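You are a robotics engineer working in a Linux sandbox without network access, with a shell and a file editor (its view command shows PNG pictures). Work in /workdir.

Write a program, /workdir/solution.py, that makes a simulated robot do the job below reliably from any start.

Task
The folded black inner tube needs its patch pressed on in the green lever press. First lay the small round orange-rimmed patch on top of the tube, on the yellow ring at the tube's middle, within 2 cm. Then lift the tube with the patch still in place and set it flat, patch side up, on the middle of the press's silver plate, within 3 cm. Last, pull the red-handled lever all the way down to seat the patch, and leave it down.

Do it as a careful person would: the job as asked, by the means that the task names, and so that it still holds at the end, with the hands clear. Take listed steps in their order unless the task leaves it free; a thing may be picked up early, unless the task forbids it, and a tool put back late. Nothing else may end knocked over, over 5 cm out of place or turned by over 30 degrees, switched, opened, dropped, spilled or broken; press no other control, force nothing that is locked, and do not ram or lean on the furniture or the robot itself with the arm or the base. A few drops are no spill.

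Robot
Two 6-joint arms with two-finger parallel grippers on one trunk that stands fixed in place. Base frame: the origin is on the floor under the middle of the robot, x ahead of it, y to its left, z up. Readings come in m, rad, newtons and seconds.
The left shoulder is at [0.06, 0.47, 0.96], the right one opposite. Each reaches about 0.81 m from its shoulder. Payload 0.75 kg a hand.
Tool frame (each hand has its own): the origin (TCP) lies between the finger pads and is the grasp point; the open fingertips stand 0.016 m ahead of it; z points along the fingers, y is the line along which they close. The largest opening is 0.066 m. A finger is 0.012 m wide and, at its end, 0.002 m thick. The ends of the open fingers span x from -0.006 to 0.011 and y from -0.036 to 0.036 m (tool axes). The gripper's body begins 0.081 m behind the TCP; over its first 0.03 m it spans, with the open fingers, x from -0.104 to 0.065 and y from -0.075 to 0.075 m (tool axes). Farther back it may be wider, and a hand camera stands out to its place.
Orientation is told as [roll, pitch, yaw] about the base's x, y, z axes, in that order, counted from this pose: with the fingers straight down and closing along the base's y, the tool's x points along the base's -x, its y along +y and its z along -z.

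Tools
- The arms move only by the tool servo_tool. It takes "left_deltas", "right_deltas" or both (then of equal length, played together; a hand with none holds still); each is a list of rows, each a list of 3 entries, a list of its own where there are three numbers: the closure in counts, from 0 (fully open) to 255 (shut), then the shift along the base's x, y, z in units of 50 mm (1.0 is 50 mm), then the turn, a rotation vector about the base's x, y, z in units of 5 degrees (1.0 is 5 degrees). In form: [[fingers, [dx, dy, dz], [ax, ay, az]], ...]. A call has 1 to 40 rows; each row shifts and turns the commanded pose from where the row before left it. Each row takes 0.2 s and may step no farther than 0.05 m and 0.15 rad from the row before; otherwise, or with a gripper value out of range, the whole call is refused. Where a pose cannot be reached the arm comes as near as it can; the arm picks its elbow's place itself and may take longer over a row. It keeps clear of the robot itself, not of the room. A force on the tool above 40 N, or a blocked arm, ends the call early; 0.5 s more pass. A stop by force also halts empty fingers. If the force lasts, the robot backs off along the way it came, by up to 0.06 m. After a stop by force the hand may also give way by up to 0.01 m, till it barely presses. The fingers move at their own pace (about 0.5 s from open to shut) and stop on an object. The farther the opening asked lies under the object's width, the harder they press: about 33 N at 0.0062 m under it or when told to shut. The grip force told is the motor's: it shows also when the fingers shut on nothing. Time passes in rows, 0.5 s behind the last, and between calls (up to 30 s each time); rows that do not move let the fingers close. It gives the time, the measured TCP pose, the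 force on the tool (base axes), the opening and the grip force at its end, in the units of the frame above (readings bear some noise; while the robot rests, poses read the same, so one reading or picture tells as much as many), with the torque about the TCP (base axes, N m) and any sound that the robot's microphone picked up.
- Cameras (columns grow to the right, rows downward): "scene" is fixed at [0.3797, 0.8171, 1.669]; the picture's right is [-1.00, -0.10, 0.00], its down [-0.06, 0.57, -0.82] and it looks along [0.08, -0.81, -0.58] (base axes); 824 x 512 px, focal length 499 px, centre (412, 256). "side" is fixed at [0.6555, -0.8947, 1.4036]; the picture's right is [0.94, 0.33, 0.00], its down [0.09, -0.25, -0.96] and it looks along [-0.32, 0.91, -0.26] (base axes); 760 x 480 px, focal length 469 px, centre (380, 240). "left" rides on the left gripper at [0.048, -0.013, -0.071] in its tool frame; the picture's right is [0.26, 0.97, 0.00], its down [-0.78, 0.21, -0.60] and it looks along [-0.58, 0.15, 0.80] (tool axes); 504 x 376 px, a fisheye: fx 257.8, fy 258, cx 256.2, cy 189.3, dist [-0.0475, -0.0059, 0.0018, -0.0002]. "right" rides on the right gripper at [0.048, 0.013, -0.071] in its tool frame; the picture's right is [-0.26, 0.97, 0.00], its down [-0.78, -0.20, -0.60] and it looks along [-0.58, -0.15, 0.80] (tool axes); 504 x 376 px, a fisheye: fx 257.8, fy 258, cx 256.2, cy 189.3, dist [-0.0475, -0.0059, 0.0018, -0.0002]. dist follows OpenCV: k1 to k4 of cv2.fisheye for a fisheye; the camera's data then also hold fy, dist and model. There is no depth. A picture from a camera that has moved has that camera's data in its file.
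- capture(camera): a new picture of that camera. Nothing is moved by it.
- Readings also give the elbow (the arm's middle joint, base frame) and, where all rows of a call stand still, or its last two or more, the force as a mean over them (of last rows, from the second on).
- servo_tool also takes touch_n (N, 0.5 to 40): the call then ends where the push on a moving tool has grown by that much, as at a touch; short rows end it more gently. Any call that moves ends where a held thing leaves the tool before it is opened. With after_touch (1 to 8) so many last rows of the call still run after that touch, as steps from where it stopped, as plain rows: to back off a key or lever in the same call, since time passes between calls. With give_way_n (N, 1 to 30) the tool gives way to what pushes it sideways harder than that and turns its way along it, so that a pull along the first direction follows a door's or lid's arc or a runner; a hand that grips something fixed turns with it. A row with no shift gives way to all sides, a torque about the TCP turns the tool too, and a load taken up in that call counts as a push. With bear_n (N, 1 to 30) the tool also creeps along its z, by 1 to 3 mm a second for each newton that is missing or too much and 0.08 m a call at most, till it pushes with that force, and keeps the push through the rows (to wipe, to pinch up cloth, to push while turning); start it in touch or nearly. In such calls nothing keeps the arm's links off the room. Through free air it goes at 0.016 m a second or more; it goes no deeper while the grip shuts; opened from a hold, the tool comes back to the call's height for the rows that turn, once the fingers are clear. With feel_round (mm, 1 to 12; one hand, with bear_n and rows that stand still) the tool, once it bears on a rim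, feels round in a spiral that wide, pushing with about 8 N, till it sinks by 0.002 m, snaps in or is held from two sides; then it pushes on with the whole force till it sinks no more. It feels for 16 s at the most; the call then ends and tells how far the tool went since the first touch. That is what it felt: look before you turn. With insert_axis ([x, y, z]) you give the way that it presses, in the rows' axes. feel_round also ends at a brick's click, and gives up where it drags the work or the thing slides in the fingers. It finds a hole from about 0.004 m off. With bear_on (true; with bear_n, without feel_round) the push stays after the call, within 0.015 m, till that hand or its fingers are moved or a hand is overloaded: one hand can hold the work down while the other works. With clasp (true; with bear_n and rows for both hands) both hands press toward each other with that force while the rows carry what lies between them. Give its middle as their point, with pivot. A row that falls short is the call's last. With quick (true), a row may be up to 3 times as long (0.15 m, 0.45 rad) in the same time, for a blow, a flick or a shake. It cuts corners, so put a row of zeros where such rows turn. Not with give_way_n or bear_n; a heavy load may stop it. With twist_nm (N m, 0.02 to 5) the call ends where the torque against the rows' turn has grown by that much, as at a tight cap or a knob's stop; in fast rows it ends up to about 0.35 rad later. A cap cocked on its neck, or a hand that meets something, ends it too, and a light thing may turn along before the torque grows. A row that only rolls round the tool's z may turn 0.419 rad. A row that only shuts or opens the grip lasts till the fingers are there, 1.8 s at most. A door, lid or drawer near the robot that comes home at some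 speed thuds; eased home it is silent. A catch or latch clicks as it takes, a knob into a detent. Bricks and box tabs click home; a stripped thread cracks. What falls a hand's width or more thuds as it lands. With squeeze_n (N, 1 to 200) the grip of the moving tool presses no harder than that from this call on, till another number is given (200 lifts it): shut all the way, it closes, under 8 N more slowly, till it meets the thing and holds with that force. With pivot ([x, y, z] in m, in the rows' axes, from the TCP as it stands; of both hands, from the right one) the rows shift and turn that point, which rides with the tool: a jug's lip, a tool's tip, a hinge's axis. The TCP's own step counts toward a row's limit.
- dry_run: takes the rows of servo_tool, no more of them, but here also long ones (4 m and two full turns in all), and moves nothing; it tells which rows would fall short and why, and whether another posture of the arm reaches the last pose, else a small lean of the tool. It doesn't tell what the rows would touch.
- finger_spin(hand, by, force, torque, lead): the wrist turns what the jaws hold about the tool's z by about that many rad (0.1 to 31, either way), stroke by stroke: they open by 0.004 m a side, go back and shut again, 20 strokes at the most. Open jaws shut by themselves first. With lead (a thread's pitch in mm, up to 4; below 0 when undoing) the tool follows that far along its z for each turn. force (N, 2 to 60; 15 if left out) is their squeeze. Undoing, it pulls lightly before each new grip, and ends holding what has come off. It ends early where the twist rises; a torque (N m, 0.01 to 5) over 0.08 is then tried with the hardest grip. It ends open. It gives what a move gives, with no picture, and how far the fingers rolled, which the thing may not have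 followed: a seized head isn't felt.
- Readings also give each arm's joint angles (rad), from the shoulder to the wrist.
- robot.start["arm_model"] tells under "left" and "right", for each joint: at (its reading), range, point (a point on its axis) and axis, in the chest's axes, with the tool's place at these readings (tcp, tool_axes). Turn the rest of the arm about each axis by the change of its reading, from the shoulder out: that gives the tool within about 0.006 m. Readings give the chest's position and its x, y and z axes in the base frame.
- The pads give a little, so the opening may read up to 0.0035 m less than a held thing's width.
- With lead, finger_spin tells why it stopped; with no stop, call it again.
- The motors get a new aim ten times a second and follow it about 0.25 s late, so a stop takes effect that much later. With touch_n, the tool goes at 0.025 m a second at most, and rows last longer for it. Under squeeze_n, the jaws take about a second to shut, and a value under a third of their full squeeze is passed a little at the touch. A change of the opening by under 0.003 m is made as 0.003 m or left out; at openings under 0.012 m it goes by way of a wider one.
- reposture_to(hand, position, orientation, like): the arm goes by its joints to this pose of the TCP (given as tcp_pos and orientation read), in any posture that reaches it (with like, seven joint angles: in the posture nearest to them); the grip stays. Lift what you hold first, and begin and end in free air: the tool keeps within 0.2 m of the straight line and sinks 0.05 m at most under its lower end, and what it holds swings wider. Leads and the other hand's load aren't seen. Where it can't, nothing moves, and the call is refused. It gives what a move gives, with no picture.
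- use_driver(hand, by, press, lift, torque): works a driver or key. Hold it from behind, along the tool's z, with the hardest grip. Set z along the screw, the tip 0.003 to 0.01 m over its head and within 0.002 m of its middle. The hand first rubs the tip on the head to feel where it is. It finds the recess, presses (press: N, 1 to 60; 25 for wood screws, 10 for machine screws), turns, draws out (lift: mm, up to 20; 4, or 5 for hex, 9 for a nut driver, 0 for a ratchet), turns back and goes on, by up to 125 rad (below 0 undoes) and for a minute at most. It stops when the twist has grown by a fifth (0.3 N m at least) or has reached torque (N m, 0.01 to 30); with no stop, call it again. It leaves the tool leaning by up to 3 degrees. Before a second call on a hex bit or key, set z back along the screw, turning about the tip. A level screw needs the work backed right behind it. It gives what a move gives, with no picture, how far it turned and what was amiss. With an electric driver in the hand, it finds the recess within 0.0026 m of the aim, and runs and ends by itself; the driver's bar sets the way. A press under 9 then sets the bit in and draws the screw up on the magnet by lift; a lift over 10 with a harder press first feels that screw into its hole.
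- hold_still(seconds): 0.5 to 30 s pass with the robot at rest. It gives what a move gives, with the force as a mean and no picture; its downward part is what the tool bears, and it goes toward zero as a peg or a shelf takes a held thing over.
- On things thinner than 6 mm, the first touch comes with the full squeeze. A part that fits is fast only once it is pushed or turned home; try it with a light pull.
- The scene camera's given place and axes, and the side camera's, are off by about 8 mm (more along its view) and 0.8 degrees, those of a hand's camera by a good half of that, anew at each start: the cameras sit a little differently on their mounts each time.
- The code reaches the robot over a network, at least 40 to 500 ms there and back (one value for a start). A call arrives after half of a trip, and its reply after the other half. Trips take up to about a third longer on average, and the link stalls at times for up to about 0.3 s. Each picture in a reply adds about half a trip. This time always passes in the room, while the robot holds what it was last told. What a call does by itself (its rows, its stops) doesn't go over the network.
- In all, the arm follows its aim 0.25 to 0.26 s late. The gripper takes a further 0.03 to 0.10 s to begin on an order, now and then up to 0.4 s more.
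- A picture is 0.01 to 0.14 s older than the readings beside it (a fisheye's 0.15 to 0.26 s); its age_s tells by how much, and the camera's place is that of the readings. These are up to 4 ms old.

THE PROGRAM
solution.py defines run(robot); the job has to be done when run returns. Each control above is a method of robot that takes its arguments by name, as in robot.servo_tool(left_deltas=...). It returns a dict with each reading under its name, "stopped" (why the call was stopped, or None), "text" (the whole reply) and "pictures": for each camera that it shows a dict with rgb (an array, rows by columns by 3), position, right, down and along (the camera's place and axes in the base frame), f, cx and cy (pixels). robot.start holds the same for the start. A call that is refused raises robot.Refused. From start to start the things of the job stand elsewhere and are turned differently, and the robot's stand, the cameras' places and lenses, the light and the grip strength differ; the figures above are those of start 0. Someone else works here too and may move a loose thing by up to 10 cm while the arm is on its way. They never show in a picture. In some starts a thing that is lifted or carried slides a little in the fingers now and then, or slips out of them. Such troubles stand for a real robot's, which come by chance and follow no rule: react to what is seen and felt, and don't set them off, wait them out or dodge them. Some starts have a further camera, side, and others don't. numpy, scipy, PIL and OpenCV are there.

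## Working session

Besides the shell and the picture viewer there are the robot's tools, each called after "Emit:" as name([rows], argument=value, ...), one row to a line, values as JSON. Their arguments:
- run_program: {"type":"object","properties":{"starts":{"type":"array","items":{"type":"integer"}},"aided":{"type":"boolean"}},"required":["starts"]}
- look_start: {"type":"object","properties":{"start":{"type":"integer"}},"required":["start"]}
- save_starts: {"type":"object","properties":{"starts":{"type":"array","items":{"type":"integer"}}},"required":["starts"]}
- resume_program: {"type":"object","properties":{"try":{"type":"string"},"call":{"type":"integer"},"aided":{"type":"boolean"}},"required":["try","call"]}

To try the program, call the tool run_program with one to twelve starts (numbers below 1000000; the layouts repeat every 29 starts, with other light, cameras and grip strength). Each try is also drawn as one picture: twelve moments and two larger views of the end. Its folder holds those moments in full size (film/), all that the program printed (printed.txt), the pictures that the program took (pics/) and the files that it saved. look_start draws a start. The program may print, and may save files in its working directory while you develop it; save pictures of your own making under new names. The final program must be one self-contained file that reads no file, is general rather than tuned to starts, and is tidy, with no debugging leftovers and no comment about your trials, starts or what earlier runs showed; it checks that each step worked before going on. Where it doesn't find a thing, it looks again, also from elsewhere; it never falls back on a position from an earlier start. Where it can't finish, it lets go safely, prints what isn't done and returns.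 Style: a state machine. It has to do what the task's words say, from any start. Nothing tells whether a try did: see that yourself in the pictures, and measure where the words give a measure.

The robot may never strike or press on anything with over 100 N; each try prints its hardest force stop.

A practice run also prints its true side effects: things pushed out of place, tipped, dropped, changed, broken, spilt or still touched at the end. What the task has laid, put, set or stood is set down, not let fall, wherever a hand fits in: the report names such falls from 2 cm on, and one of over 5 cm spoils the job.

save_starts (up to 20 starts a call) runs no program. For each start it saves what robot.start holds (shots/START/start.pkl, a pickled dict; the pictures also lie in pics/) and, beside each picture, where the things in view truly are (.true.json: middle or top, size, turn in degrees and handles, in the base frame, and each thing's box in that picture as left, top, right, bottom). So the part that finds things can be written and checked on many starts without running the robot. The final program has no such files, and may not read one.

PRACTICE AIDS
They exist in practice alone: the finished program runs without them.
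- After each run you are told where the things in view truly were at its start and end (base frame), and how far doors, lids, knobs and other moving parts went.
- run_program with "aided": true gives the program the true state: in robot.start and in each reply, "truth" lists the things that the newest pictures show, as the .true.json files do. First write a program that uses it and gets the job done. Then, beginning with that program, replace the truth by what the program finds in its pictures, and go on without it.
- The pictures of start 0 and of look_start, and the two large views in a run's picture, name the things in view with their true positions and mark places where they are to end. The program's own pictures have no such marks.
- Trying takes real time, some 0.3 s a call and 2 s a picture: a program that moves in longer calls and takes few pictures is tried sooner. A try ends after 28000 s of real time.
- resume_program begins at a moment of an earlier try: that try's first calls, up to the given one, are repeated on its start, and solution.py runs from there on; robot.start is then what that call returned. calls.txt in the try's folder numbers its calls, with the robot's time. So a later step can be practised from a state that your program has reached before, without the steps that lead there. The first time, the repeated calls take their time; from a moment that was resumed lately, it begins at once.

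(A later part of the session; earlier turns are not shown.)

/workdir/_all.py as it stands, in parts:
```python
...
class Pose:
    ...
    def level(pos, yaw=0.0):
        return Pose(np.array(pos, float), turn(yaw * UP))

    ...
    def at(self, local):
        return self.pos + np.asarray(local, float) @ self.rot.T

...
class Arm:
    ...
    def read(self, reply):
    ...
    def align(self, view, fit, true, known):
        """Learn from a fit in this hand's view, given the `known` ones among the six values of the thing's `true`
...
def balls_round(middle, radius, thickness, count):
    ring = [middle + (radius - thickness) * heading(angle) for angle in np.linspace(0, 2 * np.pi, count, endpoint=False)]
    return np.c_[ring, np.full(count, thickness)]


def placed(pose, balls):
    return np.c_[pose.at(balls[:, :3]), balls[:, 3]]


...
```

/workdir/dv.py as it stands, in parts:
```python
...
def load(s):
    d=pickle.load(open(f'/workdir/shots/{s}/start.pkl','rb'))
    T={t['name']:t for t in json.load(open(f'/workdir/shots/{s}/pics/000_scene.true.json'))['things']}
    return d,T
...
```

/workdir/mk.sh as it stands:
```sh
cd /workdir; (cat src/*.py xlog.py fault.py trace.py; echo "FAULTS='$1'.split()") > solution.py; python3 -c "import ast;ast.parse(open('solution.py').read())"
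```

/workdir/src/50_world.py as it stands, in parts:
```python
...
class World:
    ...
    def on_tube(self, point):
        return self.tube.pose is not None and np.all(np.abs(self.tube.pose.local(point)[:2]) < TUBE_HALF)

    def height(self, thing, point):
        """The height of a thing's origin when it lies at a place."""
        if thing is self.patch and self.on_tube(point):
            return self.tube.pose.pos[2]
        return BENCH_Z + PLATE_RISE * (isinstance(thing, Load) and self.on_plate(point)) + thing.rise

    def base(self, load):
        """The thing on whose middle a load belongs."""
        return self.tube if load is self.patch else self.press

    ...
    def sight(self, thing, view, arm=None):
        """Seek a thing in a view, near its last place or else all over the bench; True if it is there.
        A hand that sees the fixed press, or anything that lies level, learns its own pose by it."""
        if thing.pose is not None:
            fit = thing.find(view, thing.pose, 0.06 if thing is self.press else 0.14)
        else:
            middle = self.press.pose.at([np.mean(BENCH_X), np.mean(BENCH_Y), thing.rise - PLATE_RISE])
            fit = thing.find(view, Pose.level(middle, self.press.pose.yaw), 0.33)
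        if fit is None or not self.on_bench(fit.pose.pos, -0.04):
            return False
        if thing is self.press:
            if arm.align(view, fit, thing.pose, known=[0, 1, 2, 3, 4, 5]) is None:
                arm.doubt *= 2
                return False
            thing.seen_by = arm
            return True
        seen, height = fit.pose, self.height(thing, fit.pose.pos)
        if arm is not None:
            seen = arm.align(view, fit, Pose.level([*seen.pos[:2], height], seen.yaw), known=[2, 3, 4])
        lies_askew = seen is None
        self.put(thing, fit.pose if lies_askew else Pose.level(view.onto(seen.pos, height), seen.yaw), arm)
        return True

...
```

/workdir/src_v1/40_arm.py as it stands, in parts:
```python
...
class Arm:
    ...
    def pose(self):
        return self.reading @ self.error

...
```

```bash
cd /workdir && cat fault.py trace.py xlog.py
```

```text
def inject(job,brief):
    w=job.world; rg=np.random.default_rng(int(job.robot.start['pictures']['scene']['position'][0]*1e5)%100000); st={'n':0}
    F=FAULTS[rg.integers(len(FAULTS))] if FAULTS else ''
    if F: brief.append('FAULT:'+F)
    _d=Job.destination; _w=Job.withdraw
    def until_release(load,offset):
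        def dest(self): return _d(self)+(offset() if self.load is load and not st['n'] and not self.plan.relay else 0)
        def withdraw(self):
            if self.hold and self.load is load and not self.plan.relay and flat((self.arm.pose@self.hold).pos-dest(self))<.02: st['n']+=1
            return _w(self)
        withdraw.__name__='withdraw'; Job.destination=dest; Job.withdraw=withdraw
    if 'offset' in F:
        o=rg.uniform(.025,.045)*heading(rg.uniform(0,7)); brief.append(str(mm(o[:2]))); until_release(w.tube,lambda:o)
    if 'edge' in F:
        o=np.array([rg.uniform(-.06,.06),rg.choice([-1,1])*rg.uniform(.03,.055),0]); brief.append(str(mm(o[:2]))); until_release(w.patch,lambda:w.tube.pose.rot@(o if w.on_bench(w.tube.pose.at(o),.03) else -o))
    if 'patchoff' in F:
        o=np.array([rg.choice([-1,1])*rg.uniform(.024,.035),rg.uniform(-.012,.012),0]); brief.append(str(mm(o[:2]))); until_release(w.patch,lambda:w.tube.pose.rot@o)
        _i=World.in_place
        def in_place(self,load):
            if load is w.patch and st['n']==1 and load.seen_by:
                if flat(w.tube.pose.pos-w.press.pose.pos)>.05: return True
                st['n']=2
            return _i(self,load)
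        World.in_place=in_place
    if 'drop' in F:
        at=rg.uniform(.06,.19); brief.append('%.0f'%(at*1e3)); _go=Arm.go
        def go(self,*path,**k):
            if job.hold and job.load is w.tube and not st['n'] and len(path)>1:
                cut=[i for i,p in enumerate(path) if flat((p@job.hold).pos-w.press.pose.pos)<at]
                if cut:
                    st['n']=1; _go(self,*path[:cut[0]+1],**k); self.set_opening(.012); return
            _go(self,*path,**k)
        Arm.go=go
    if 'lever' in F:
        at=np.radians(rg.uniform(8,30)); brief.append('%.0f'%np.degrees(at)); _p=Arm.play
        def play(self,poses,**k):
            if w.lever>at and not st.get('l'): st['l']=1; self.set_opening(.06); self.opening=0; return True
            return _p(self,poses,**k)
        Arm.play=play
    if 'blind' in F: job.cameras=[]

# ---- dev only
import time as _time
_run=run
def run(robot):
    rec=Rec(robot); job=Job(rec); rec.notes=[]
    N={'patch':'tube patch','tube':'folded inner tube','press':'vulcaniser plate'}
    def tnow():
        for n,k,r in reversed(rec.log):
            if 't' in r: return r['t']
    def say(*a): print('%3d %5.1f'%(len(rec.log)-1,tnow()),*a,file=OUT); 
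    OUT=open('trace.txt','w'); brief=[]
    def wrapstate(name):
        f=getattr(Job,name)
        def g(self):
            x=''
            if name in('pick','carry') and self.plan: x='%s %s tilt %d az %d cost %.2f %s'%(self.load.name,self.arm.side,round(np.degrees(np.arccos(-self.plan.rot[2,2]))),np.degrees(bearing(self.plan.rot[:,2])),self.plan.cost,'RELAY' if self.plan.relay else '')
            if name=='withdraw': x='w %.1f'%(self.arm.opening*1e3)
            if name=='release_lever': x='angle %.1f'%np.degrees(self.world.lever)
            if name not in ('decide',):
                say(name.upper(),x)
                brief.append(name+('(%s %s %d%s)'%(self.load.name,self.arm.side[0],round(np.degrees(np.arccos(-self.plan.rot[2,2]))),' R'*self.plan.relay) if name=='pick' else '(%.0f)'%(self.arm.opening*1e3) if name=='withdraw' else '(%.0f)'%np.degrees(self.world.lever) if name=='release_lever' else ''))
            try: return f(self)
            except Stopped as e: say('  STOPPED',str(e)[:90]); brief.append('STOP'); raise
        g.__name__=name; setattr(Job,name,g)
    for n in 'survey search_press search_bench decide inspect pick lift abandon_grasp put_down carry set_down withdraw recover grip_lever pull_lever release_lever check_lever look_again check_tube finish'.split(): wrapstate(n)
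    _s=World.sight
    def sight(self,thing,view,arm=None):
        guess=thing.pose; cam=view.camera; ok=_s(self,thing,view,arm)
        rec.notes.append((len(rec.log)-1,thing.name,ok,guess and (guess.pos,guess.rot),(cam.pos,cam.rot),(view.camera.pos,view.camera.rot),ok and (thing.pose.pos,thing.pose.rot),np.packbits(view.blind>0)))
        if thing.name=='tub':
            if ok and guess and flat(guess.pos-thing.pose.pos)>.025: say('   tub moved',mm(thing.pose.pos-guess.pos))
            return ok
        x=''
        if ok:
            t=rec.T.get(N.get(thing.name)); pl=rec.T.get(N['press'])
            if t and pl and thing is not self.press: x='err %s'%mm(self.press.pose.local(thing.pose.pos)[:2]-np.array(t['centre'])[:2]+pl['top'][:2])
            if arm:
                x+=' cam %s'%(np.round((view.camera.pos-cam.pos)*1e3).tolist())
                if thing.pose.tilt>1e-3: x+=' ASKEW %.1f'%np.degrees(thing.pose.tilt)
                if thing is job.load and flat(arm.pose.pos-thing.pose.at(thing.grip))<.07:
                    F=Pose.level(thing.pose.at(thing.grip),bearing(arm.pose.normal)); x+=' tip %s roll %.1f'%(mm(F.local(arm.pose.at(TIP))),np.degrees(arm.pose.rot[2,1]))
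        if job.hold and arm:
            h=arm.pose@job.hold; x+=' held-goal %s tilt %.1f w %.1f'%(mm(h.pos-job.destination()) if thing.pose else '',np.degrees(h.tilt),arm.opening*1e3)
            t=rec.T.get(N[job.load.name])
            if t: x+=' z %.3f true %s %s'%(h.pos[2]-job.load.rise,t['foot_top_z'][0],t['tilt'])
        say('   saw' if ok else '   no',thing.name,x)
        return ok
    World.sight=sight
    _h=Job.sight_handle
    def sh(self):
        was=self.world.lever; r=_h(self)
        if was>0: brief.append('H%s'%('-' if r is None else '%.1f'%np.degrees(lever_angle_of((r-self.hinge)@self.world.press.pose.rot))))
        say('   handle',r is not None and mm(r-handle_pose(self.world.press.pose,was).pos)); return r
    Job.sight_handle=sh
    inject(job,brief)
    _f=Arm.follow; MISS=[]
    def follow(self,path,speed):
        d=np.linalg.norm(path[-1].pos-self.pose.pos); _f(self,path,speed); MISS.append((speed,d,*(self.pose.pos-path[-1].pos)))
    Arm.follow=follow
    _l=TubeWatch.level_hold
    def level_hold(self,view,tool):
        r=_l(self,view,tool); h=tool@job.hold; t=rec.T.get(N['tube']); pl=rec.T.get(N['press'])
        x='held-goal %s z %.3f tilt %.1f w %.1f'%(mm(h.pos-job.destination()),h.pos[2]-TUBE_THICK,np.degrees(h.tilt),job.arm.opening*1e3)
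        if t and pl: x+=' err %s true %s %s'%(mm(job.world.press.pose.local(h.pos)[:2]-np.array(t['centre'])[:2]+pl['top'][:2]),t['foot_top_z'][0],t['tilt'])
        if r is None: brief.append('SAG')
        say('   watch','SAG' if r is None else 'swing %.1f'%np.degrees((self.hold.inverse()@r).yaw),x); return r
    TubeWatch.level_hold=level_hold
    try: job.run()
    finally:
        w=job.world; print(' '.join(brief))
        if not w.missing(): print('t %.0f believed misses'%tnow(),mm(flat(w.patch.pose.pos-w.goal(w.patch))),mm(flat(w.tube.pose.pos-w.goal(w.tube))),'mounts',[a.mount is not None for a in job.arms])
        OUT.close(); pickle.dump(MISS,open('miss.pkl','wb')); rec.save(); pickle.dump(rec.notes,open('notes.pkl','wb'))

import pickle
class Rec:
    """dev: records every reply"""
    def __init__(s,robot): s._r=robot; s.start=robot.start; s.Refused=robot.Refused; s.log=[('start',{},robot.start)]; s.T={}; s._t(robot.start)
    def _t(s,r):
        for t in r.get('truth') or []: s.T[t['name']]=t
    def __getattr__(s,n):
        f=getattr(s._r,n)
        def g(**k):
            r=f(**k); s.log.append((n,k,r)); s._t(r); return r
        return g
    def save(s): pickle.dump(s.log,open('log.pkl','wb'))
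def mm(v): return np.round(np.asarray(v)*1e3,1).tolist()
def dg(v): return np.round(np.degrees(v),1).tolist()
```

```bash
cd /workdir && cp -r src src_v5 && python3 - <<'E'
import re
p='src/50_world.py'; s=open(p).read()
s=s.replace('''    def base(self, load):''','''    def may_lean(self, thing, pose):
        """Whether a load that lies here may be propped up by the edge of the tube or of the plate."""
        middle = balls_round(pose.pos, 0.012, 0.0, 6)
        return (max(self.height(thing, point) for point in pose.at(thing.rim[:, :3]))
                > min(self.height(thing, point) for point in middle[:, :3]))

    def base(self, load):''')
s=s.replace('''        if arm is not None:
            seen = arm.align(view, fit, Pose.level([*seen.pos[:2], height], seen.yaw), known=[2, 3, 4])
        lies_askew = seen is None
''','''        if arm is not None and isinstance(thing, Load) and self.may_lean(thing, seen):
            seen = None
        elif arm is not None:
            seen = arm.align(view, fit, Pose.level([*seen.pos[:2], height], seen.yaw), known=[2, 3, 4])
        lies_askew = seen is None
''')
open(p,'w').write(s)
E
sed -n 60,125p src/50_world.py; sh mk.sh "offset+lever drop+blind edge drop+lever"
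```

```text
        """The height of a thing's origin when it lies at a place."""
        if thing is self.patch and self.on_tube(point):
            return self.tube.pose.pos[2]
        return BENCH_Z + PLATE_RISE * (isinstance(thing, Load) and self.on_plate(point)) + thing.rise

    def may_lean(self, thing, pose):
        """Whether a load that lies here may be propped up by the edge of the tube or of the plate."""
        middle = balls_round(pose.pos, 0.012, 0.0, 6)
        return (max(self.height(thing, point) for point in pose.at(thing.rim[:, :3]))
                > min(self.height(thing, point) for point in middle[:, :3]))

    def base(self, load):
        """The thing on whose middle a load belongs."""
        return self.tube if load is self.patch else self.press

    def goal(self, load):
        return self.base(load).pose.pos + load.rise * UP

    def in_place(self, load):
        """Whether a hand has seen a load at its goal. The patch may have shifted a little on its way to the press."""
        shift = 0.004 * (load is self.patch and self.on_plate(self.tube.pose.pos))
        return load.seen_by is not None and flat(load.pose.pos - self.goal(load)) < load.tolerance + shift

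    def missing(self):
        return [thing for thing in (self.press, self.tube, self.patch) if thing.pose is None]

    def put(self, thing, pose, seen_by=None):
        """Note a thing's new pose, or None if it is lost. A patch on the tube goes along with it."""
        patch = self.patch
        if thing is self.tube and patch.pose is not None and self.on_tube(patch.pose.pos):
            patch.pose = pose and pose @ thing.pose.inverse() @ patch.pose
            patch.seen_by = patch.seen_by if seen_by else None
        thing.pose, thing.seen_by = pose, seen_by

    def sight(self, thing, view, arm=None):
        """Seek a thing in a view, near its last place or else all over the bench; True if it is there.
        A hand that sees the fixed press, or anything that lies level, learns its own pose by it."""
        if thing.pose is not None:
            fit = thing.find(view, thing.pose, 0.06 if thing is self.press else 0.14)
        else:
            middle = self.press.pose.at([np.mean(BENCH_X), np.mean(BENCH_Y), thing.rise - PLATE_RISE])
            fit = thing.find(view, Pose.level(middle, self.press.pose.yaw), 0.33)
        if fit is None or not self.on_bench(fit.pose.pos, -0.04):
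            return False
        if thing is self.press:
            if arm.align(view, fit, thing.pose, known=[0, 1, 2, 3, 4, 5]) is None:
                arm.doubt *= 2
                return False
            thing.seen_by = arm
            return True
        seen, height = fit.pose, self.height(thing, fit.pose.pos)
        if arm is not None and isinstance(thing, Load) and self.may_lean(thing, seen):
            seen = None
        elif arm is not None:
            seen = arm.align(view, fit, Pose.level([*seen.pos[:2], height], seen.yaw), known=[2, 3, 4])
        lies_askew = seen is None
        self.put(thing, fit.pose if lies_askew else Pose.level(view.onto(seen.pos, height), seen.yaw), arm)
        return True

    def observe(self, view, arm):
        """Note all that a hand's view shows."""
        for thing in (self.press, self.tube, self.patch):
            self.sight(thing, view, arm)
        if self.tub.pose is None:
            self.sight(self.tub, view, arm)
```

```bash
cd /workdir && python3 - <<'E'
p='src/50_world.py'; s=open(p).read()
s=s.replace('''        """Whether a load that lies here may be propped up by the edge of the tube or of the plate."""
        middle = balls_round(pose.pos, 0.012, 0.0, 6)
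        return (max(self.height(thing, point) for point in pose.at(thing.rim[:, :3]))
                > min(self.height(thing, point) for point in middle[:, :3]))
''','''        """Whether a thing that lies here may be propped up by the edge of the tube or of the plate."""
        if not isinstance(thing, Load):
            return False
        if thing is self.patch and self.on_tube(pose.pos) and self.tube.pose.tilt > 0.001:
            return True
        rim, middle = placed(pose, thing.rim), balls_round(pose.pos, 0.012, 0.0, 6)
        return max(self.height(thing, ball[:3]) for ball in rim) > min(self.height(thing, ball[:3]) for ball in middle)
''')
s=s.replace('''        if arm is not None and isinstance(thing, Load) and self.may_lean(thing, seen):
            seen = None
        elif arm is not None:
            seen = arm.align(view, fit, Pose.level([*seen.pos[:2], height], seen.yaw), known=[2, 3, 4])
''','''        if arm is not None:
            level = Pose.level([*seen.pos[:2], height], seen.yaw)
            seen = None if self.may_lean(thing, seen) else arm.align(view, fit, level, known=[2, 3, 4])
''')
open(p,'w').write(s)
E
sh mk.sh "offset+lever drop+blind edge drop+lever"
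```

```text
(no output)
```

Emit:
run_program(starts=[50,52], aided=true)

```text
start 50: the program ran to its end; ended at 311 s after 243 calls; force stops 0; side effects: none; picture: runs/022_start50/film.png
truly, at the start (base frame, m): tube patch middle [0.628, -0.097, 0.881], turned -82.0 degrees; folded inner tube middle [0.64, 0.098, 0.897], turned 90.0 degrees; vulcaniser plate top [0.64, 0.3, 0.9], turned -90.0 degrees; tube vulcaniser clamp lever middle [0.709, 0.3, 1.116], turned to 0.0 degrees (shut 0.0, open 40.0); tube vulcaniser switch middle [0.486, 0.42, 0.83], turned to 0.0 degrees (shut 0.0, open 90.0)
truly, at the end (base frame, m): tube patch middle [0.637, 0.298, 0.909], turned 36.0 degrees; folded inner tube middle [0.639, 0.3, 0.917], turned 152.0 degrees; vulcaniser plate top [0.64, 0.3, 0.9], turned -90.0 degrees; tube vulcaniser clamp lever middle [0.68, 0.3, 1.009], turned to 38.0 degrees (shut 0.0, open 40.0); tube vulcaniser switch middle [0.486, 0.42, 0.83], turned to 0.0 degrees (shut 0.0, open 90.0)
truly, parts that move: tube vulcaniser clamp lever turns from 0 (shut) to 40 (open) degrees: 0 at the start, 0 to 38.1 on the way, 38 at the end; tube vulcaniser switch turns from 0 (shut) to 90 (open) degrees: 0 at the start, 0 to 0 on the way, 0 at the end
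Done: the patch is on the tube, the tube is on the plate and the lever is down.
FAULT:edge [37.3, 51.5] survey inspect pick(patch r 38 R) lift carry set_down withdraw(42) inspect inspect pick(patch l 44) withdraw(58) inspect pick(patch l 50) lift carry STOP recover withdraw(32) inspect pick(patch l 44) lift carry set_down withdraw(42) inspect pick(patch l 44) lift abandon_grasp put_down withdraw(33) inspect pick(patch l 50) lift abandon_grasp put_down withdraw(32) inspect pick(patch l 50) lift abandon_grasp put_down withdraw(33) inspect pick(patch l 44) lift abandon_grasp put_down withdraw(32) inspect pick(patch l 50) lift carry set_down withdraw(42) inspect pick(tube l 50) lift carry set_down withdraw(6) inspect grip_lever pull_lever release_lever(39) check_lever H38.2 finish
t 311 believed misses 2.8 2.8 mounts [True, True]

start 52: the program ran to its end; ended at 302 s after 170 calls; force stops 5, the hardest at 47 N; side effects: barrow tube tipped; tube patch on the floor; barrow tube on the floor; barrow tube was dropped, not set down; vulcaniser arm was not taken as far as it goes; folded inner tube was let fall 79 cm into its place; picture: runs/022_start52/film.png
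truly, at the start (base frame, m): tube patch middle [0.358, -0.155, 0.881], turned 80.0 degrees; folded inner tube middle [0.549, -0.029, 0.897], turned 90.0 degrees; vulcaniser plate top [0.44, 0.2, 0.9], turned -90.0 degrees; tube vulcaniser clamp lever middle [0.509, 0.2, 1.116], turned to 0.0 degrees (shut 0.0, open 40.0); tube vulcaniser switch middle [0.286, 0.32, 0.83], turned to 0.0 degrees (shut 0.0, open 90.0)
truly, at the end (base frame, m): folded inner tube middle [0.252, 0.343, 0.042], turned 76.0 degrees; vulcaniser plate top [0.44, 0.2, 0.9], turned -90.0 degrees; tube vulcaniser clamp lever middle [0.509, 0.2, 1.116], turned to 0.0 degrees (shut 0.0, open 40.0); tube vulcaniser switch middle [0.286, 0.32, 0.83], turned to 0.0 degrees (shut 0.0, open 90.0)
truly, parts that move: tube vulcaniser clamp lever turns from 0 (shut) to 40 (open) degrees: 0 at the start, 0 to 0 on the way, 0 at the end; tube vulcaniser switch turns from 0 (shut) to 90 (open) degrees: 0 at the start, 0 to 0 on the way, 0 at the end
Not finished (tube and patch not to be seen): the patch is not on the ring, the tube is not on the plate, the lever is not down.
FAULT:offset+lever [37.1, 0.7] 25 survey inspect pick(patch r 38) withdraw(58) inspect pick(patch r 38) lift carry set_down withdraw(43) inspect inspect pick(tube l 55) lift carry STOP recover abandon_grasp put_down withdraw(7) inspect pick(tube l 50) lift STOP recover abandon_grasp put_down withdraw(8) inspect STOP recover inspect inspect inspect pick(tube l 50) lift STOP recover abandon_grasp put_down withdraw(8) inspect survey search_bench
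```

```bash
cd /workdir && cat runs/022_start52/trace.txt | cut -c1-190 | sed -n '60,330p'
```

```text
 71  99.5 WITHDRAW w 6.8
 74 103.0 INSPECT 
 76 104.2    saw press  cam [-10.0, -0.0, 1.0] ASKEW 0.1
 76 104.2    saw tube err [-1.8, -0.2] cam [0.0, 0.0, 0.0] ASKEW 19.5 tip [-22.5, -10.3, 39.1] roll 1.1
 76 104.2    saw patch err [-6.0, 0.9] cam [0.0, 0.0, 0.0] ASKEW 22.3
 76 104.2 PICK tube left tilt 50 az -56 cost 0.39 
 79 108.0    saw tube err [-2.9, -0.1] cam [0.0, 0.0, 0.0] ASKEW 22.3 tip [-34.1, 1.1, 47.2] roll -0.1
 81 110.0    saw tube err [-3.2, 0.8] cam [0.0, 0.0, 0.0] ASKEW 22.5 tip [-15.9, -1.7, 20.0] roll -0.1
 83 111.6    saw tube err [-3.6, 1.2] cam [0.0, 0.0, 0.0] ASKEW 22.7 tip [-7.7, -1.2, 8.1] roll -0.2
 85 113.2    saw tube err [-3.3, 1.0] cam [0.0, 0.0, 0.0] ASKEW 23.0 tip [-3.1, 0.6, 1.7] roll 0.2
 85 113.2 LIFT 
 88 116.6   STOPPED stopped in row 7 (left hand): the force on the tool passed its limit at 47 N (the readings
 88 116.6 RECOVER 
 89 117.7 ABANDON_GRASP 
 89 117.7 PUT_DOWN 
 91 120.6 WITHDRAW w 8.1
 94 123.9 INSPECT 
 96 125.8    saw press  cam [8.0, -1.0, -1.0] ASKEW 0.1
 96 125.8    no tube 
 96 125.8    saw patch err [7.3, -5.2] cam [1.0, -2.0, -3.0]
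 97 127.3   STOPPED the wrist is at its end
 97 127.3 RECOVER 
100 134.3 INSPECT 
102 138.0    saw press  cam [-0.0, 2.0, 3.0] ASKEW 0.1
102 138.0    saw tube err [3.7, 1.7] cam [0.0, 0.0, 0.0] ASKEW 18.5
102 138.0    saw patch err [1.5, 1.1] cam [0.0, 0.0, 0.0] ASKEW 22.4
103 142.8 INSPECT 
105 148.9    saw press  cam [1.0, 2.0, -0.0] ASKEW 0.1
105 148.9    saw tube err [4.9, 2.1] cam [0.0, 0.0, 0.0] ASKEW 22.1 tip [-14.8, -54.9, 96.3] roll -0.5
105 148.9    saw patch err [1.4, -1.4] cam [0.0, 0.0, 0.0] ASKEW 22.5
107 151.2    saw press  cam [-2.0, -0.0, 0.0] ASKEW 0.1
107 151.2    saw tube err [3.7, 1.3] cam [0.0, 0.0, 0.0] ASKEW 22.5
107 151.2    saw patch err [-0.7, -1.5] cam [0.0, 0.0, 0.0] ASKEW 21.1
108 158.7 INSPECT 
110 161.7    saw press  cam [1.0, 0.0, -0.0] ASKEW 0.1
110 161.7    saw tube err [3.7, 0.2] cam [0.0, 0.0, 0.0] ASKEW 21.1
110 161.7    saw patch err [-0.1, 2.4] cam [0.0, 0.0, 0.0] ASKEW 21.6
112 164.4    saw press  cam [-1.0, 0.0, 2.0] ASKEW 0.1
112 164.4    saw tube err [3.9, 0.5] cam [0.0, 0.0, 0.0] ASKEW 20.6
112 164.4    saw patch err [0.6, 1.1] cam [0.0, 0.0, 0.0] ASKEW 22.8
112 164.4 PICK tube left tilt 50 az -26 cost 0.53 
115 168.4    saw tube err [2.7, 0.9] cam [0.0, 0.0, 0.0] ASKEW 21.4 tip [-33.4, 0.9, 39.2] roll 0.6
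117 170.1    saw tube err [3.4, 1.0] cam [0.0, 0.0, 0.0] ASKEW 21.7 tip [-16.0, 0.9, 22.1] roll -0.1
119 171.8    saw tube err [3.0, 1.1] cam [0.0, 0.0, 0.0] ASKEW 21.8 tip [-7.1, -0.0, 8.1] roll -0.1
121 173.4    saw tube err [3.5, 1.3] cam [0.0, 0.0, 0.0] ASKEW 22.1 tip [-3.3, -1.5, -0.3] roll 0.2
121 173.4 LIFT 
124 177.2   STOPPED stopped in row 8 (left hand): the force on the tool passed its limit at 40 N (the readings
124 177.2 RECOVER 
125 178.4 ABANDON_GRASP 
125 178.4 PUT_DOWN 
127 181.8 WITHDRAW w 8.1
130 185.2 INSPECT 
132 187.5    saw press  cam [-0.0, 0.0, 0.0] ASKEW 0.1
132 187.5    no tube 
132 187.5    no patch 
134 190.1    saw press  cam [-0.0, -1.0, 1.0] ASKEW 0.1
134 190.1    no tube 
134 190.1    no patch 
136 192.7    saw press  cam [2.0, -1.0, 1.0] ASKEW 0.1
136 192.7    no tube 
136 192.7    no patch 
138 197.0    saw press  cam [-0.0, 1.0, -1.0] ASKEW 0.1
138 197.0    no tube 
138 197.0    no patch 
138 197.0 SURVEY 
139 197.0    no tube 
139 197.0    no patch 
140 197.0    no tube 
140 197.0    no patch 
140 197.0 SEARCH_BENCH 
143 207.8    saw press  cam [-1.0, 1.0, 1.0] ASKEW 0.1
143 207.8    no tube 
143 207.8    no patch 
146 219.2    saw press  cam [-2.0, 1.0, 0.0] ASKEW 0.1
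146 219.2    no tube 
146 219.2    no patch 
149 230.0    no press 
149 230.0    no tube 
149 230.0    no patch 
152 241.3    no press 
152 241.3    no tube 
152 241.3    no patch 
154 246.7    saw press  cam [2.0, 0.0, -0.0] ASKEW 0.1
154 246.7    no tube 
154 246.7    no patch 
157 256.9    saw press  cam [-1.0, -1.0, 1.0] ASKEW 0.1
157 256.9    no tube 
157 256.9    no patch 
159 260.6    no press 
159 260.6    no tube 
159 260.6    no patch 
162 274.4    saw press  cam [-1.0, 0.0, -1.0] ASKEW 0.1
162 274.4    no tube 
162 274.4    no patch 
164 281.7    saw press  cam [1.0, -0.0, -2.0] ASKEW 0.1
164 281.7    no tube 
164 281.7    no patch 
167 291.9    saw press  cam [2.0, 0.0, -1.0] ASKEW 0.1
167 291.9    no tube 
167 291.9    no patch 
```

View /workdir/runs/022_start52/film.png

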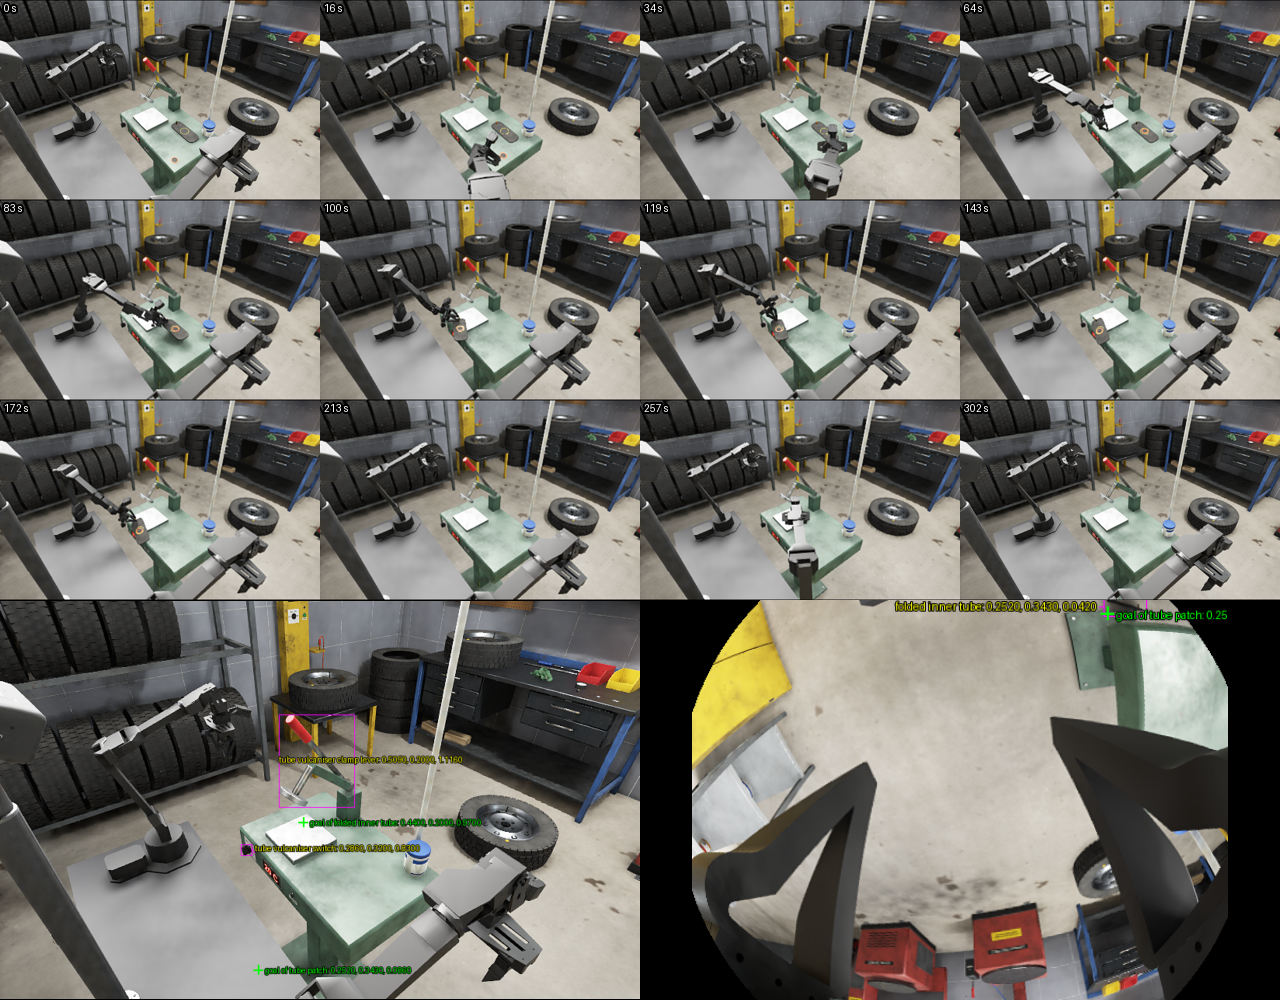

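```bash
cd /workdir && cat runs/022_start52/trace.txt | cut -c1-220 | sed -n '28,62p'; grep -n "" runs/022_start52/calls.txt | sed -n '50,72p' | cut -c1-200; cat t_wr.py; cat lk3.py
```

```text
 31  42.1    saw tube err [1.9, -2.3] cam [0.0, 0.0, -0.0] held-goal [2.4, -0.3, 16.0] tilt 0.1 w 43.1 z 0.904 true 0.903 0
 31  42.1 SET_DOWN 
 33  44.1    saw tube err [2.2, -1.9] cam [0.0, 0.0, 0.0] held-goal [1.1, -1.1, 1.1] tilt 0.5 w 43.1 z 0.889 true 0.888 0
 33  44.1 WITHDRAW w 43.1
 36  48.2 INSPECT 
 38  50.3    no press 
 38  50.3    saw tube err [0.4, -1.6] cam [-0.0, 0.0, 0.0]
 38  50.3    saw patch err [0.1, -1.7] cam [0.0, 0.0, -1.0]
 39  57.3 INSPECT 
 41  60.2    saw press  cam [-5.0, 14.0, 2.0] ASKEW 0.1
 41  60.2    saw tube err [0.3, 3.3] cam [-0.0, 0.0, -0.0]
 41  60.2    no patch 
 43  64.5    saw press  cam [3.0, 4.0, 1.0] ASKEW 0.1
 43  64.5    saw tube err [4.9, -0.9] cam [-0.0, 0.0, 0.0]
 43  64.5    saw patch err [3.3, -0.4] cam [0.0, -0.0, -0.0]
 43  64.5 PICK tube left tilt 55 az -10 cost 0.73 
 46  70.9    saw tube err [1.0, -2.5] cam [-0.0, 0.0, -1.0] tip [-28.8, 2.0, 36.3] roll 0.1
 48  72.5    saw tube err [1.4, -2.3] cam [0.0, 0.0, -0.0] tip [-19.6, 0.6, 18.6] roll 0.4
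 50  74.1    saw tube err [1.2, -2.4] cam [-0.0, -0.0, 0.0] tip [-9.0, 0.1, 8.4] roll -0.3
 52  75.7    saw tube err [1.1, -2.4] cam [-0.0, -0.0, -0.0] tip [-4.3, -0.3, -0.3] roll -0.1
 52  75.7 LIFT 
 57  80.1    watch swing 0.8 held-goal [75.8, -230.8, 17.1] z 0.917 tilt 0.3 w 6.5 err [-0.2, -1.6] true 0.915 1
 57  80.1 CARRY tube left tilt 55 az -10 cost 0.73 
 59  83.3    watch swing 1.4 held-goal [3.3, -219.1, 26.8] z 0.927 tilt 0.7 w 6.5 err [-0.7, -1.6] true 0.926 1
 61  86.1    watch swing 0.8 held-goal [-68.7, -205.0, 23.4] z 0.923 tilt 0.4 w 6.5 err [-0.6, -1.1] true 0.923 0
 63  89.0    watch swing 1.4 held-goal [-108.0, -158.7, 22.5] z 0.923 tilt 0.5 w 6.5 err [-0.6, -0.6] true 0.921 1
 65  91.9    watch swing 1.4 held-goal [-133.4, -91.9, 22.5] z 0.922 tilt 0.8 w 6.5 err [0.3, -0.7] true 0.922 1
 67  93.8    watch swing 1.4 held-goal [-142.0, -57.6, 19.8] z 0.920 tilt 0.4 w 6.5 err [0.9, -0.4] true 0.917 2
 68  94.6   STOPPED the wrist is at its end
 68  94.6 RECOVER 
 69  95.8 ABANDON_GRASP 
 69  95.8 PUT_DOWN 
 71  99.5 WITHDRAW w 6.8
 74 103.0 INSPECT 
 76 104.2    saw press  cam [-10.0, -0.0, 1.0] ASKEW 0.1
50:50 74.1 s capture
51:51 75.7 s servo_tool
52:52 75.7 s capture
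53:53 77.1 s servo_tool
54:54 77.1 s capture
55:55 79.0 s servo_tool
56:56 80.1 s servo_tool
57:57 80.2 s capture
58:58 83.3 s servo_tool
59:59 83.3 s capture
60:60 86.1 s servo_tool
61:61 86.2 s capture
62:62 89.0 s servo_tool
63:63 89.1 s capture
64:64 91.9 s servo_tool
65:65 91.9 s capture
66:66 93.8 s servo_tool
67:67 93.8 s capture
68:68 94.6 s servo_tool
69:69 95.8 s servo_tool
70:70 98.4 s servo_tool
71:71 99.5 s servo_tool
72:72 100.5 s servo_tool
from dbg import *
import glob,sys,re
for d in sorted(sum((glob.glob('runs/%s_start*'%p) for p in sys.argv[1:]),[])):
    L=pickle.load(open(d+'/log.pkl','rb')); tr=open(d+'/trace.txt').read().split('\n')
    g=([int(l.split()[0]) for l in tr if 'GRIP_LEVER' in l]+[9999])[0]; Q=[[],[]]; sh=[]
    for i,(n,k,r) in enumerate(L):
        if n=='servo_tool':
            h='left' if 'left_deltas' in k else 'right'; Q[i>g].append(r[h+'_joint angles'])
            m=re.search(r'out of reach.*?\(row \d+: (.*?)(?: \(1 is at the shoulder\))?; short by (.*?)\)',r['text'])
            if 'out of reach' in r['text']: sh.append((i,m.groups() if m else '?'))
    M=np.array(pickle.load(open(d+'/miss.pkl','rb'))) if glob.glob(d+'/miss.pkl') else np.zeros((1,5))
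    f=lambda q:'q5 %.1f..%.1f q6 %.2f..%.1f'%(q[:,4].min(),q[:,4].max(),q[:,5].min(),q[:,5].max()) if len(q) else ''
    print(d[5:],f(np.array(Q[0])),'| lever',f(np.array(Q[1])),'miss %.0f'%(np.linalg.norm(M[:,2:],axis=1).max()*1e3),sh[:2] or '')
from nv import *
# usage: lk3.py cols scale name RUN:idx,...  refit now
cols=int(sys.argv[1]); k=float(sys.argv[2]); name=sys.argv[3]; ims=[]
M={'press':(plate_model,find_plate),'tube':(tube_model,find_tube),'patch':(patch_model,find_patch)}
for a in sys.argv[4:]:
    run,idx=a.split(':'); idx=[int(i) for i in idx.split(',')]
    for n in notes(run,name):
        if n['idx'] not in idx: continue
        v=n['view']; f=M[name][1](v,n['guess'],.14); items=[(f.pose,M[name][0],None)] if f else [(n['guess'],M[name][0],(255,255,0))]
        im=full(v,items,'%s %d %s'%(run[-2:],n['idx'],fs(f) if f else None),k); im=(255*(im/255.)**.75).astype(np.uint8)
        ims.append(cv2.resize(im,(int(504*k),int(376*k)),interpolation=cv2.INTER_AREA))
show(ims,cols)
```

```bash
cd /workdir && python3 - <<'E'
import pickle,numpy as np
L=pickle.load(open('runs/022_start52/log.pkl','rb'))
np.set_printoptions(precision=3,suppress=True,linewidth=200)
print(L[0][2]['arm_model']['left']['range'])
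for i in range(50,128):
    n,k,r=L[i]
    if n=='servo_tool' and 'left_deltas' in k:
        rows=k['left_deltas']; d=np.sum([x[1] for x in rows],0)*50; a=np.sum([x[2] for x in rows],0)*5
        print(i,len(rows),d.round(0),a.round(0),'pos',np.array(r['left_tcp_pos']),'J',np.array(r['left_joint angles']).round(2),'F',r['left_force'],(r['stopped'] or '')[:200])
E
```

```text
[[-3.05433, 3.05433], [-1.81514, 1.22173], [0.0, 0.0], [0.03491, 3.10669], [-3.05433, 3.05433], [-1.8326, 2.19911], [-3.05433, 3.05433]]
51 3 [ 6. -1. -8.] [0. 0. 0.] pos [0.533 0.039 0.91 ] J [ 0.91  0.68  0.    1.35 -1.22  0.62  1.53] F [-11.2, 11.8, 3.0] 
53 1 [0. 0. 0.] [0. 0. 0.] pos [0.533 0.038 0.911] J [ 0.91  0.69  0.    1.35 -1.21  0.62  1.53] F [-11.3, 15.3, 2.9] 
55 6 [ 1.  0. 62.] [-2. -1.  0.] pos [0.534 0.038 0.938] J [ 0.91  0.65  0.    1.31 -1.1   0.65  1.38] F [0.6, 0.0, -10.8] 
56 3 [-0.  1. 10.] [-1. -0.  1.] pos [0.535 0.04  0.949] J [ 0.91  0.64  0.    1.31 -1.1   0.67  1.39] F [2.6, -0.8, -9.7] 
58 11 [-72.  13.  -4.] [-0.  0. -3.] pos [0.465 0.052 0.957] J [ 1.    0.45  0.    1.61 -1.25  0.65  1.61] F [10.6, -15.4, -7.2] 
60 11 [-67.  15.  -9.] [ 0.  1. -3.] pos [0.397 0.066 0.954] J [ 1.11  0.3   0.    1.85 -1.34  0.67  1.77] F [8.8, -14.3, -6.5] 
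62 11 [-29.  48.  -7.] [ 1.  0. -7.] pos [0.367 0.112 0.953] J [ 1.08  0.12  0.    2.13 -1.55  0.54  1.91] F [6.6, -13.8, -6.5] 
64 11 [-8. 66. -8.] [  1.   1. -11.] pos [0.357 0.178 0.949] J [ 0.87 -0.09  0.    2.4  -2.1   0.23  2.22] F [6.2, -12.1, -5.5] 
66 11 [ 14.  54. -15.] [ 2.  1. -8.] pos [0.356 0.212 0.946] J [ 0.73 -0.16  0.    2.48 -3.02  0.13  2.96] F [2.8, -17.1, -7.7] 
68 12 [83. 39. -5.] [ 0.  1. -6.] pos [0.356 0.212 0.946] J [ 0.73 -0.17  0.    2.48 -3.02  0.13  2.96] F [1.5, -17.6, -7.2] 
69 3 [-15.   2.   9.] [-1. -1. -0.] pos [0.343 0.215 0.957] J [ 0.75 -0.23  0.    2.52 -2.9   0.13  2.89] F [9.4, -9.6, -6.5] 
70 10 [ -3.   0. -67.] [ 1.  2. -0.] pos [0.343 0.21  0.922] J [ 0.75 -0.09  0.    2.59 -3.08  0.39  3.05] F [-11.7, 11.6, 33.1] 
71 5 [ -2.   3. -18.] [2. 3. 1.] pos [0.343 0.209 0.921] J [ 0.76 -0.08  0.    2.59 -3.06  0.39  3.04] F [3.9, -3.2, -1.7] stopped in row 3 (left hand): the force on the tool passed its limit at 40 N (the readings are from after the stop); the commanded pose is now the measured one
72 1 [0. 0. 0.] [0. 0. 0.] pos [0.344 0.21  0.922] J [ 0.76 -0.08  0.    2.59 -3.04  0.4   3.04] F [2.3, -0.6, -2.1] 
73 5 [-18.  16.  30.] [-0. -1.  0.] pos [0.326 0.224 0.95 ] J [ 0.77 -0.26  0.    2.63 -2.97  0.27  2.96] F [9.1, -7.3, -7.1] 
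74 1 [0. 0. 0.] [0. 0. 0.] pos [0.326 0.224 0.949] J [ 0.77 -0.26  0.    2.63 -2.97  0.27  2.96] F [7.1, -7.4, -7.9] 
75 7 [-50. -25.  58.] [ 24.  20. -10.] pos [0.317 0.221 0.963] J [ 0.79 -0.33  0.    2.57 -2.44  0.07  2.41] F [-2.0, -4.5, -6.8] 
77 5 [10. 21.  0.] [  5.   5. -15.] pos [0.326 0.242 0.972] J [ 0.49 -0.34  0.    2.47 -2.08 -0.44  1.73] F [-10.8, 2.9, -1.5] 
78 1 [0. 0. 0.] [0. 0. 0.] pos [0.327 0.242 0.973] J [ 0.49 -0.33  0.    2.46 -2.09 -0.44  1.74] F [-9.2, 4.3, -2.8] 
80 5 [  7. -17. -26.] [ 0.  0. -1.] pos [0.334 0.225 0.947] J [ 0.53 -0.22  0.    2.45 -1.88 -0.4   1.52] F [-8.2, 6.5, 1.1] 
82 3 [  5.  -6. -11.] [ 0. -0.  0.] pos [0.337 0.218 0.936] J [ 0.55 -0.16  0.    2.45 -1.76 -0.37  1.41] F [-6.7, 8.7, 1.9] 
84 3 [ 3. -4. -8.] [-0. -0. -0.] pos [0.341 0.215 0.93 ] J [ 0.55 -0.13  0.    2.45 -1.66 -0.36  1.3 ] F [-7.8, 4.6, 3.9] 
86 1 [0. 0. 0.] [0. 0. 0.] pos [0.341 0.214 0.928] J [ 0.55 -0.13  0.    2.44 -1.66 -0.36  1.3 ] F [-8.3, 4.4, 2.1] 
88 8 [10.  8.  7.] [ 1. 23.  3.] pos [0.346 0.225 0.932] J [ 0.47 -0.09  0.    2.31 -2.18 -0.59  1.86] F [1.2, 4.7, 3.4] stopped in row 7 (left hand): the force on the tool passed its limit at 47 N (the readings are from after the stop); the commanded pose is now the measured one
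89 3 [-12.   0.   5.] [-0. -1. -0.] pos [0.334 0.224 0.932] J [ 0.49 -0.12  0.    2.35 -2.17 -0.57  1.87] F [13.2, -4.2, -2.2] 
90 5 [ -3.   0. -36.] [ 1.  2. -0.] pos [0.332 0.217 0.924] J [ 0.5  -0.1   0.    2.37 -2.05 -0.54  1.73] F [-11.5, 8.7, 28.4] 
91 4 [  3.   7. -14.] [1. 1. 1.] pos [0.333 0.216 0.922] J [ 0.5  -0.09  0.    2.37 -2.01 -0.53  1.69] F [1.2, -0.5, 2.1] stopped in row 4 (left hand): the force on the tool passed its limit at 40 N (the readings are from after the stop); the commanded pose is now the measured one
92 1 [0. 0. 0.] [0. 0. 0.] pos [0.331 0.215 0.923] J [ 0.51 -0.09  0.    2.37 -2.02 -0.54  1.7 ] F [0.1, -1.7, 1.6] 
93 4 [-3. 14. 30.] [-0. -1.  0.] pos [0.328 0.233 0.944] J [ 0.46 -0.18  0.    2.37 -2.17 -0.6   1.85] F [1.8, 0.6, -6.7] 
94 1 [0. 0. 0.] [0. 0. 0.] pos [0.329 0.231 0.946] J [ 0.46 -0.18  0.    2.37 -2.15 -0.6   1.83] F [5.6, -3.2, -5.3] 
95 8 [-69. -25.  55.] [18. -1.  5.] pos [0.248 0.215 0.998] J [ 0.9  -0.44  0.    2.32 -3.05 -0.71  2.98] F [2.9, -0.4, -8.2] 
97 7 [-24. -32.  21.] [ 2. -1. 27.] pos [0.248 0.215 0.999] J [ 0.9  -0.44  0.    2.31 -3.06 -0.72  3.  ] F [2.3, -0.4, -9.3] 
98 5 [-26.   1.  27.] [-2. -1. -0.] pos [0.241 0.216 1.015] J [ 0.92 -0.5   0.    2.31 -3.07 -0.74  3.01] F [3.5, -1.7, -10.7] 
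99 1 [0. 0. 0.] [0. 0. 0.] pos [0.24  0.216 1.016] J [ 0.92 -0.5   0.    2.31 -3.07 -0.74  3.01] F [3.4, -2.8, -6.1] 
101 15 [ -51. -261. -147.] [-11. -29. -56.] pos [0.25  0.21  1.012] J [ 0.96 -0.42  0.    2.23 -0.04  0.82 -0.01] F [-0.5, -0.8, 7.3] 
103 15 [ 59. 250. 148.] [13. 27. 56.] pos [0.308 0.459 1.156] J [ 0.09 -0.32  0.    1.58 -0.06  1.88  0.05] F [-9.2, -0.2, -10.5] 
109 12 [  -2. -165. -124.] [-10. -30. -37.] pos [0.305 0.295 1.034] J [ 0.66 -0.52  0.    2.24 -0.08  0.89  0.04] F [3.7, -2.2, 5.1] 
111 7 [-32. -99. -17.] [  1.   1. -17.] pos [0.272 0.199 1.015] J [ 0.94 -0.34  0.    2.15 -0.08  0.82  0.03] F [-5.7, 8.1, -4.2] 
113 7 [ 31.  29. -51.] [-15. -15.  22.] pos [0.304 0.225 0.969] J [ 1.02 -0.34  0.    2.51 -1.23  0.44  1.48] F [1.4, -0.3, 4.2] 
114 1 [0. 0. 0.] [0. 0. 0.] pos [0.303 0.225 0.968] J [ 1.02 -0.34  0.    2.51 -1.22  0.44  1.48] F [2.5, 0.9, 1.4] 
116 4 [ 18. -11. -14.] [-1.  0.  0.] pos [0.32  0.217 0.95 ] J [ 0.97 -0.24  0.    2.5  -1.42  0.37  1.67] F [-8.6, 7.4, 1.0] 
118 3 [  6.  -4. -14.] [ 0.  0. -0.] pos [0.326 0.212 0.936] J [ 0.96 -0.18  0.    2.5  -1.59  0.36  1.85] F [-7.3, 8.0, 0.4] 
120 3 [ 4. -2. -8.] [ 0.  0. -0.] pos [0.328 0.209 0.927] J [ 0.96 -0.14  0.    2.49 -1.62  0.35  1.89] F [-8.3, 7.5, 2.2] 
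122 1 [0. 0. 0.] [0. 0. 0.] pos [0.329 0.209 0.927] J [ 0.95 -0.14  0.    2.48 -1.62  0.35  1.88] F [-10.0, 6.8, 2.7] 
124 8 [12.  6. 17.] [ 1. 21.  2.] pos [0.335 0.215 0.949] J [ 0.78 -0.17  0.    2.26 -0.14  0.5   0.44] F [-5.7, 3.8, 1.6] stopped in row 8 (left hand): the force on the tool passed its limit at 40 N (the readings are from after the stop); the commanded pose is now the measured one
125 3 [-12.   1.   5.] [-1. -0. -0.] pos [0.326 0.217 0.947] J [ 0.8  -0.19  0.    2.28 -0.15  0.5   0.45] F [11.0, -8.8, -2.4] 
126 8 [ -3.   0. -53.] [ 1.  2. -0.] pos [0.322 0.21  0.919] J [ 0.82 -0.13  0.    2.35 -0.21  0.36  0.52] F [-12.2, 5.7, 26.2] 
127 4 [  4.   7. -11.] [1. 1. 0.] pos [0.322 0.21  0.919] J [ 0.82 -0.14  0.    2.35 -0.22  0.35  0.53] F [-3.5, 4.5, 2.5] stopped in row 4 (left hand): the force on the tool passed its limit at 40 N (the readings are from after the stop); the commanded pose is now the measured one
```

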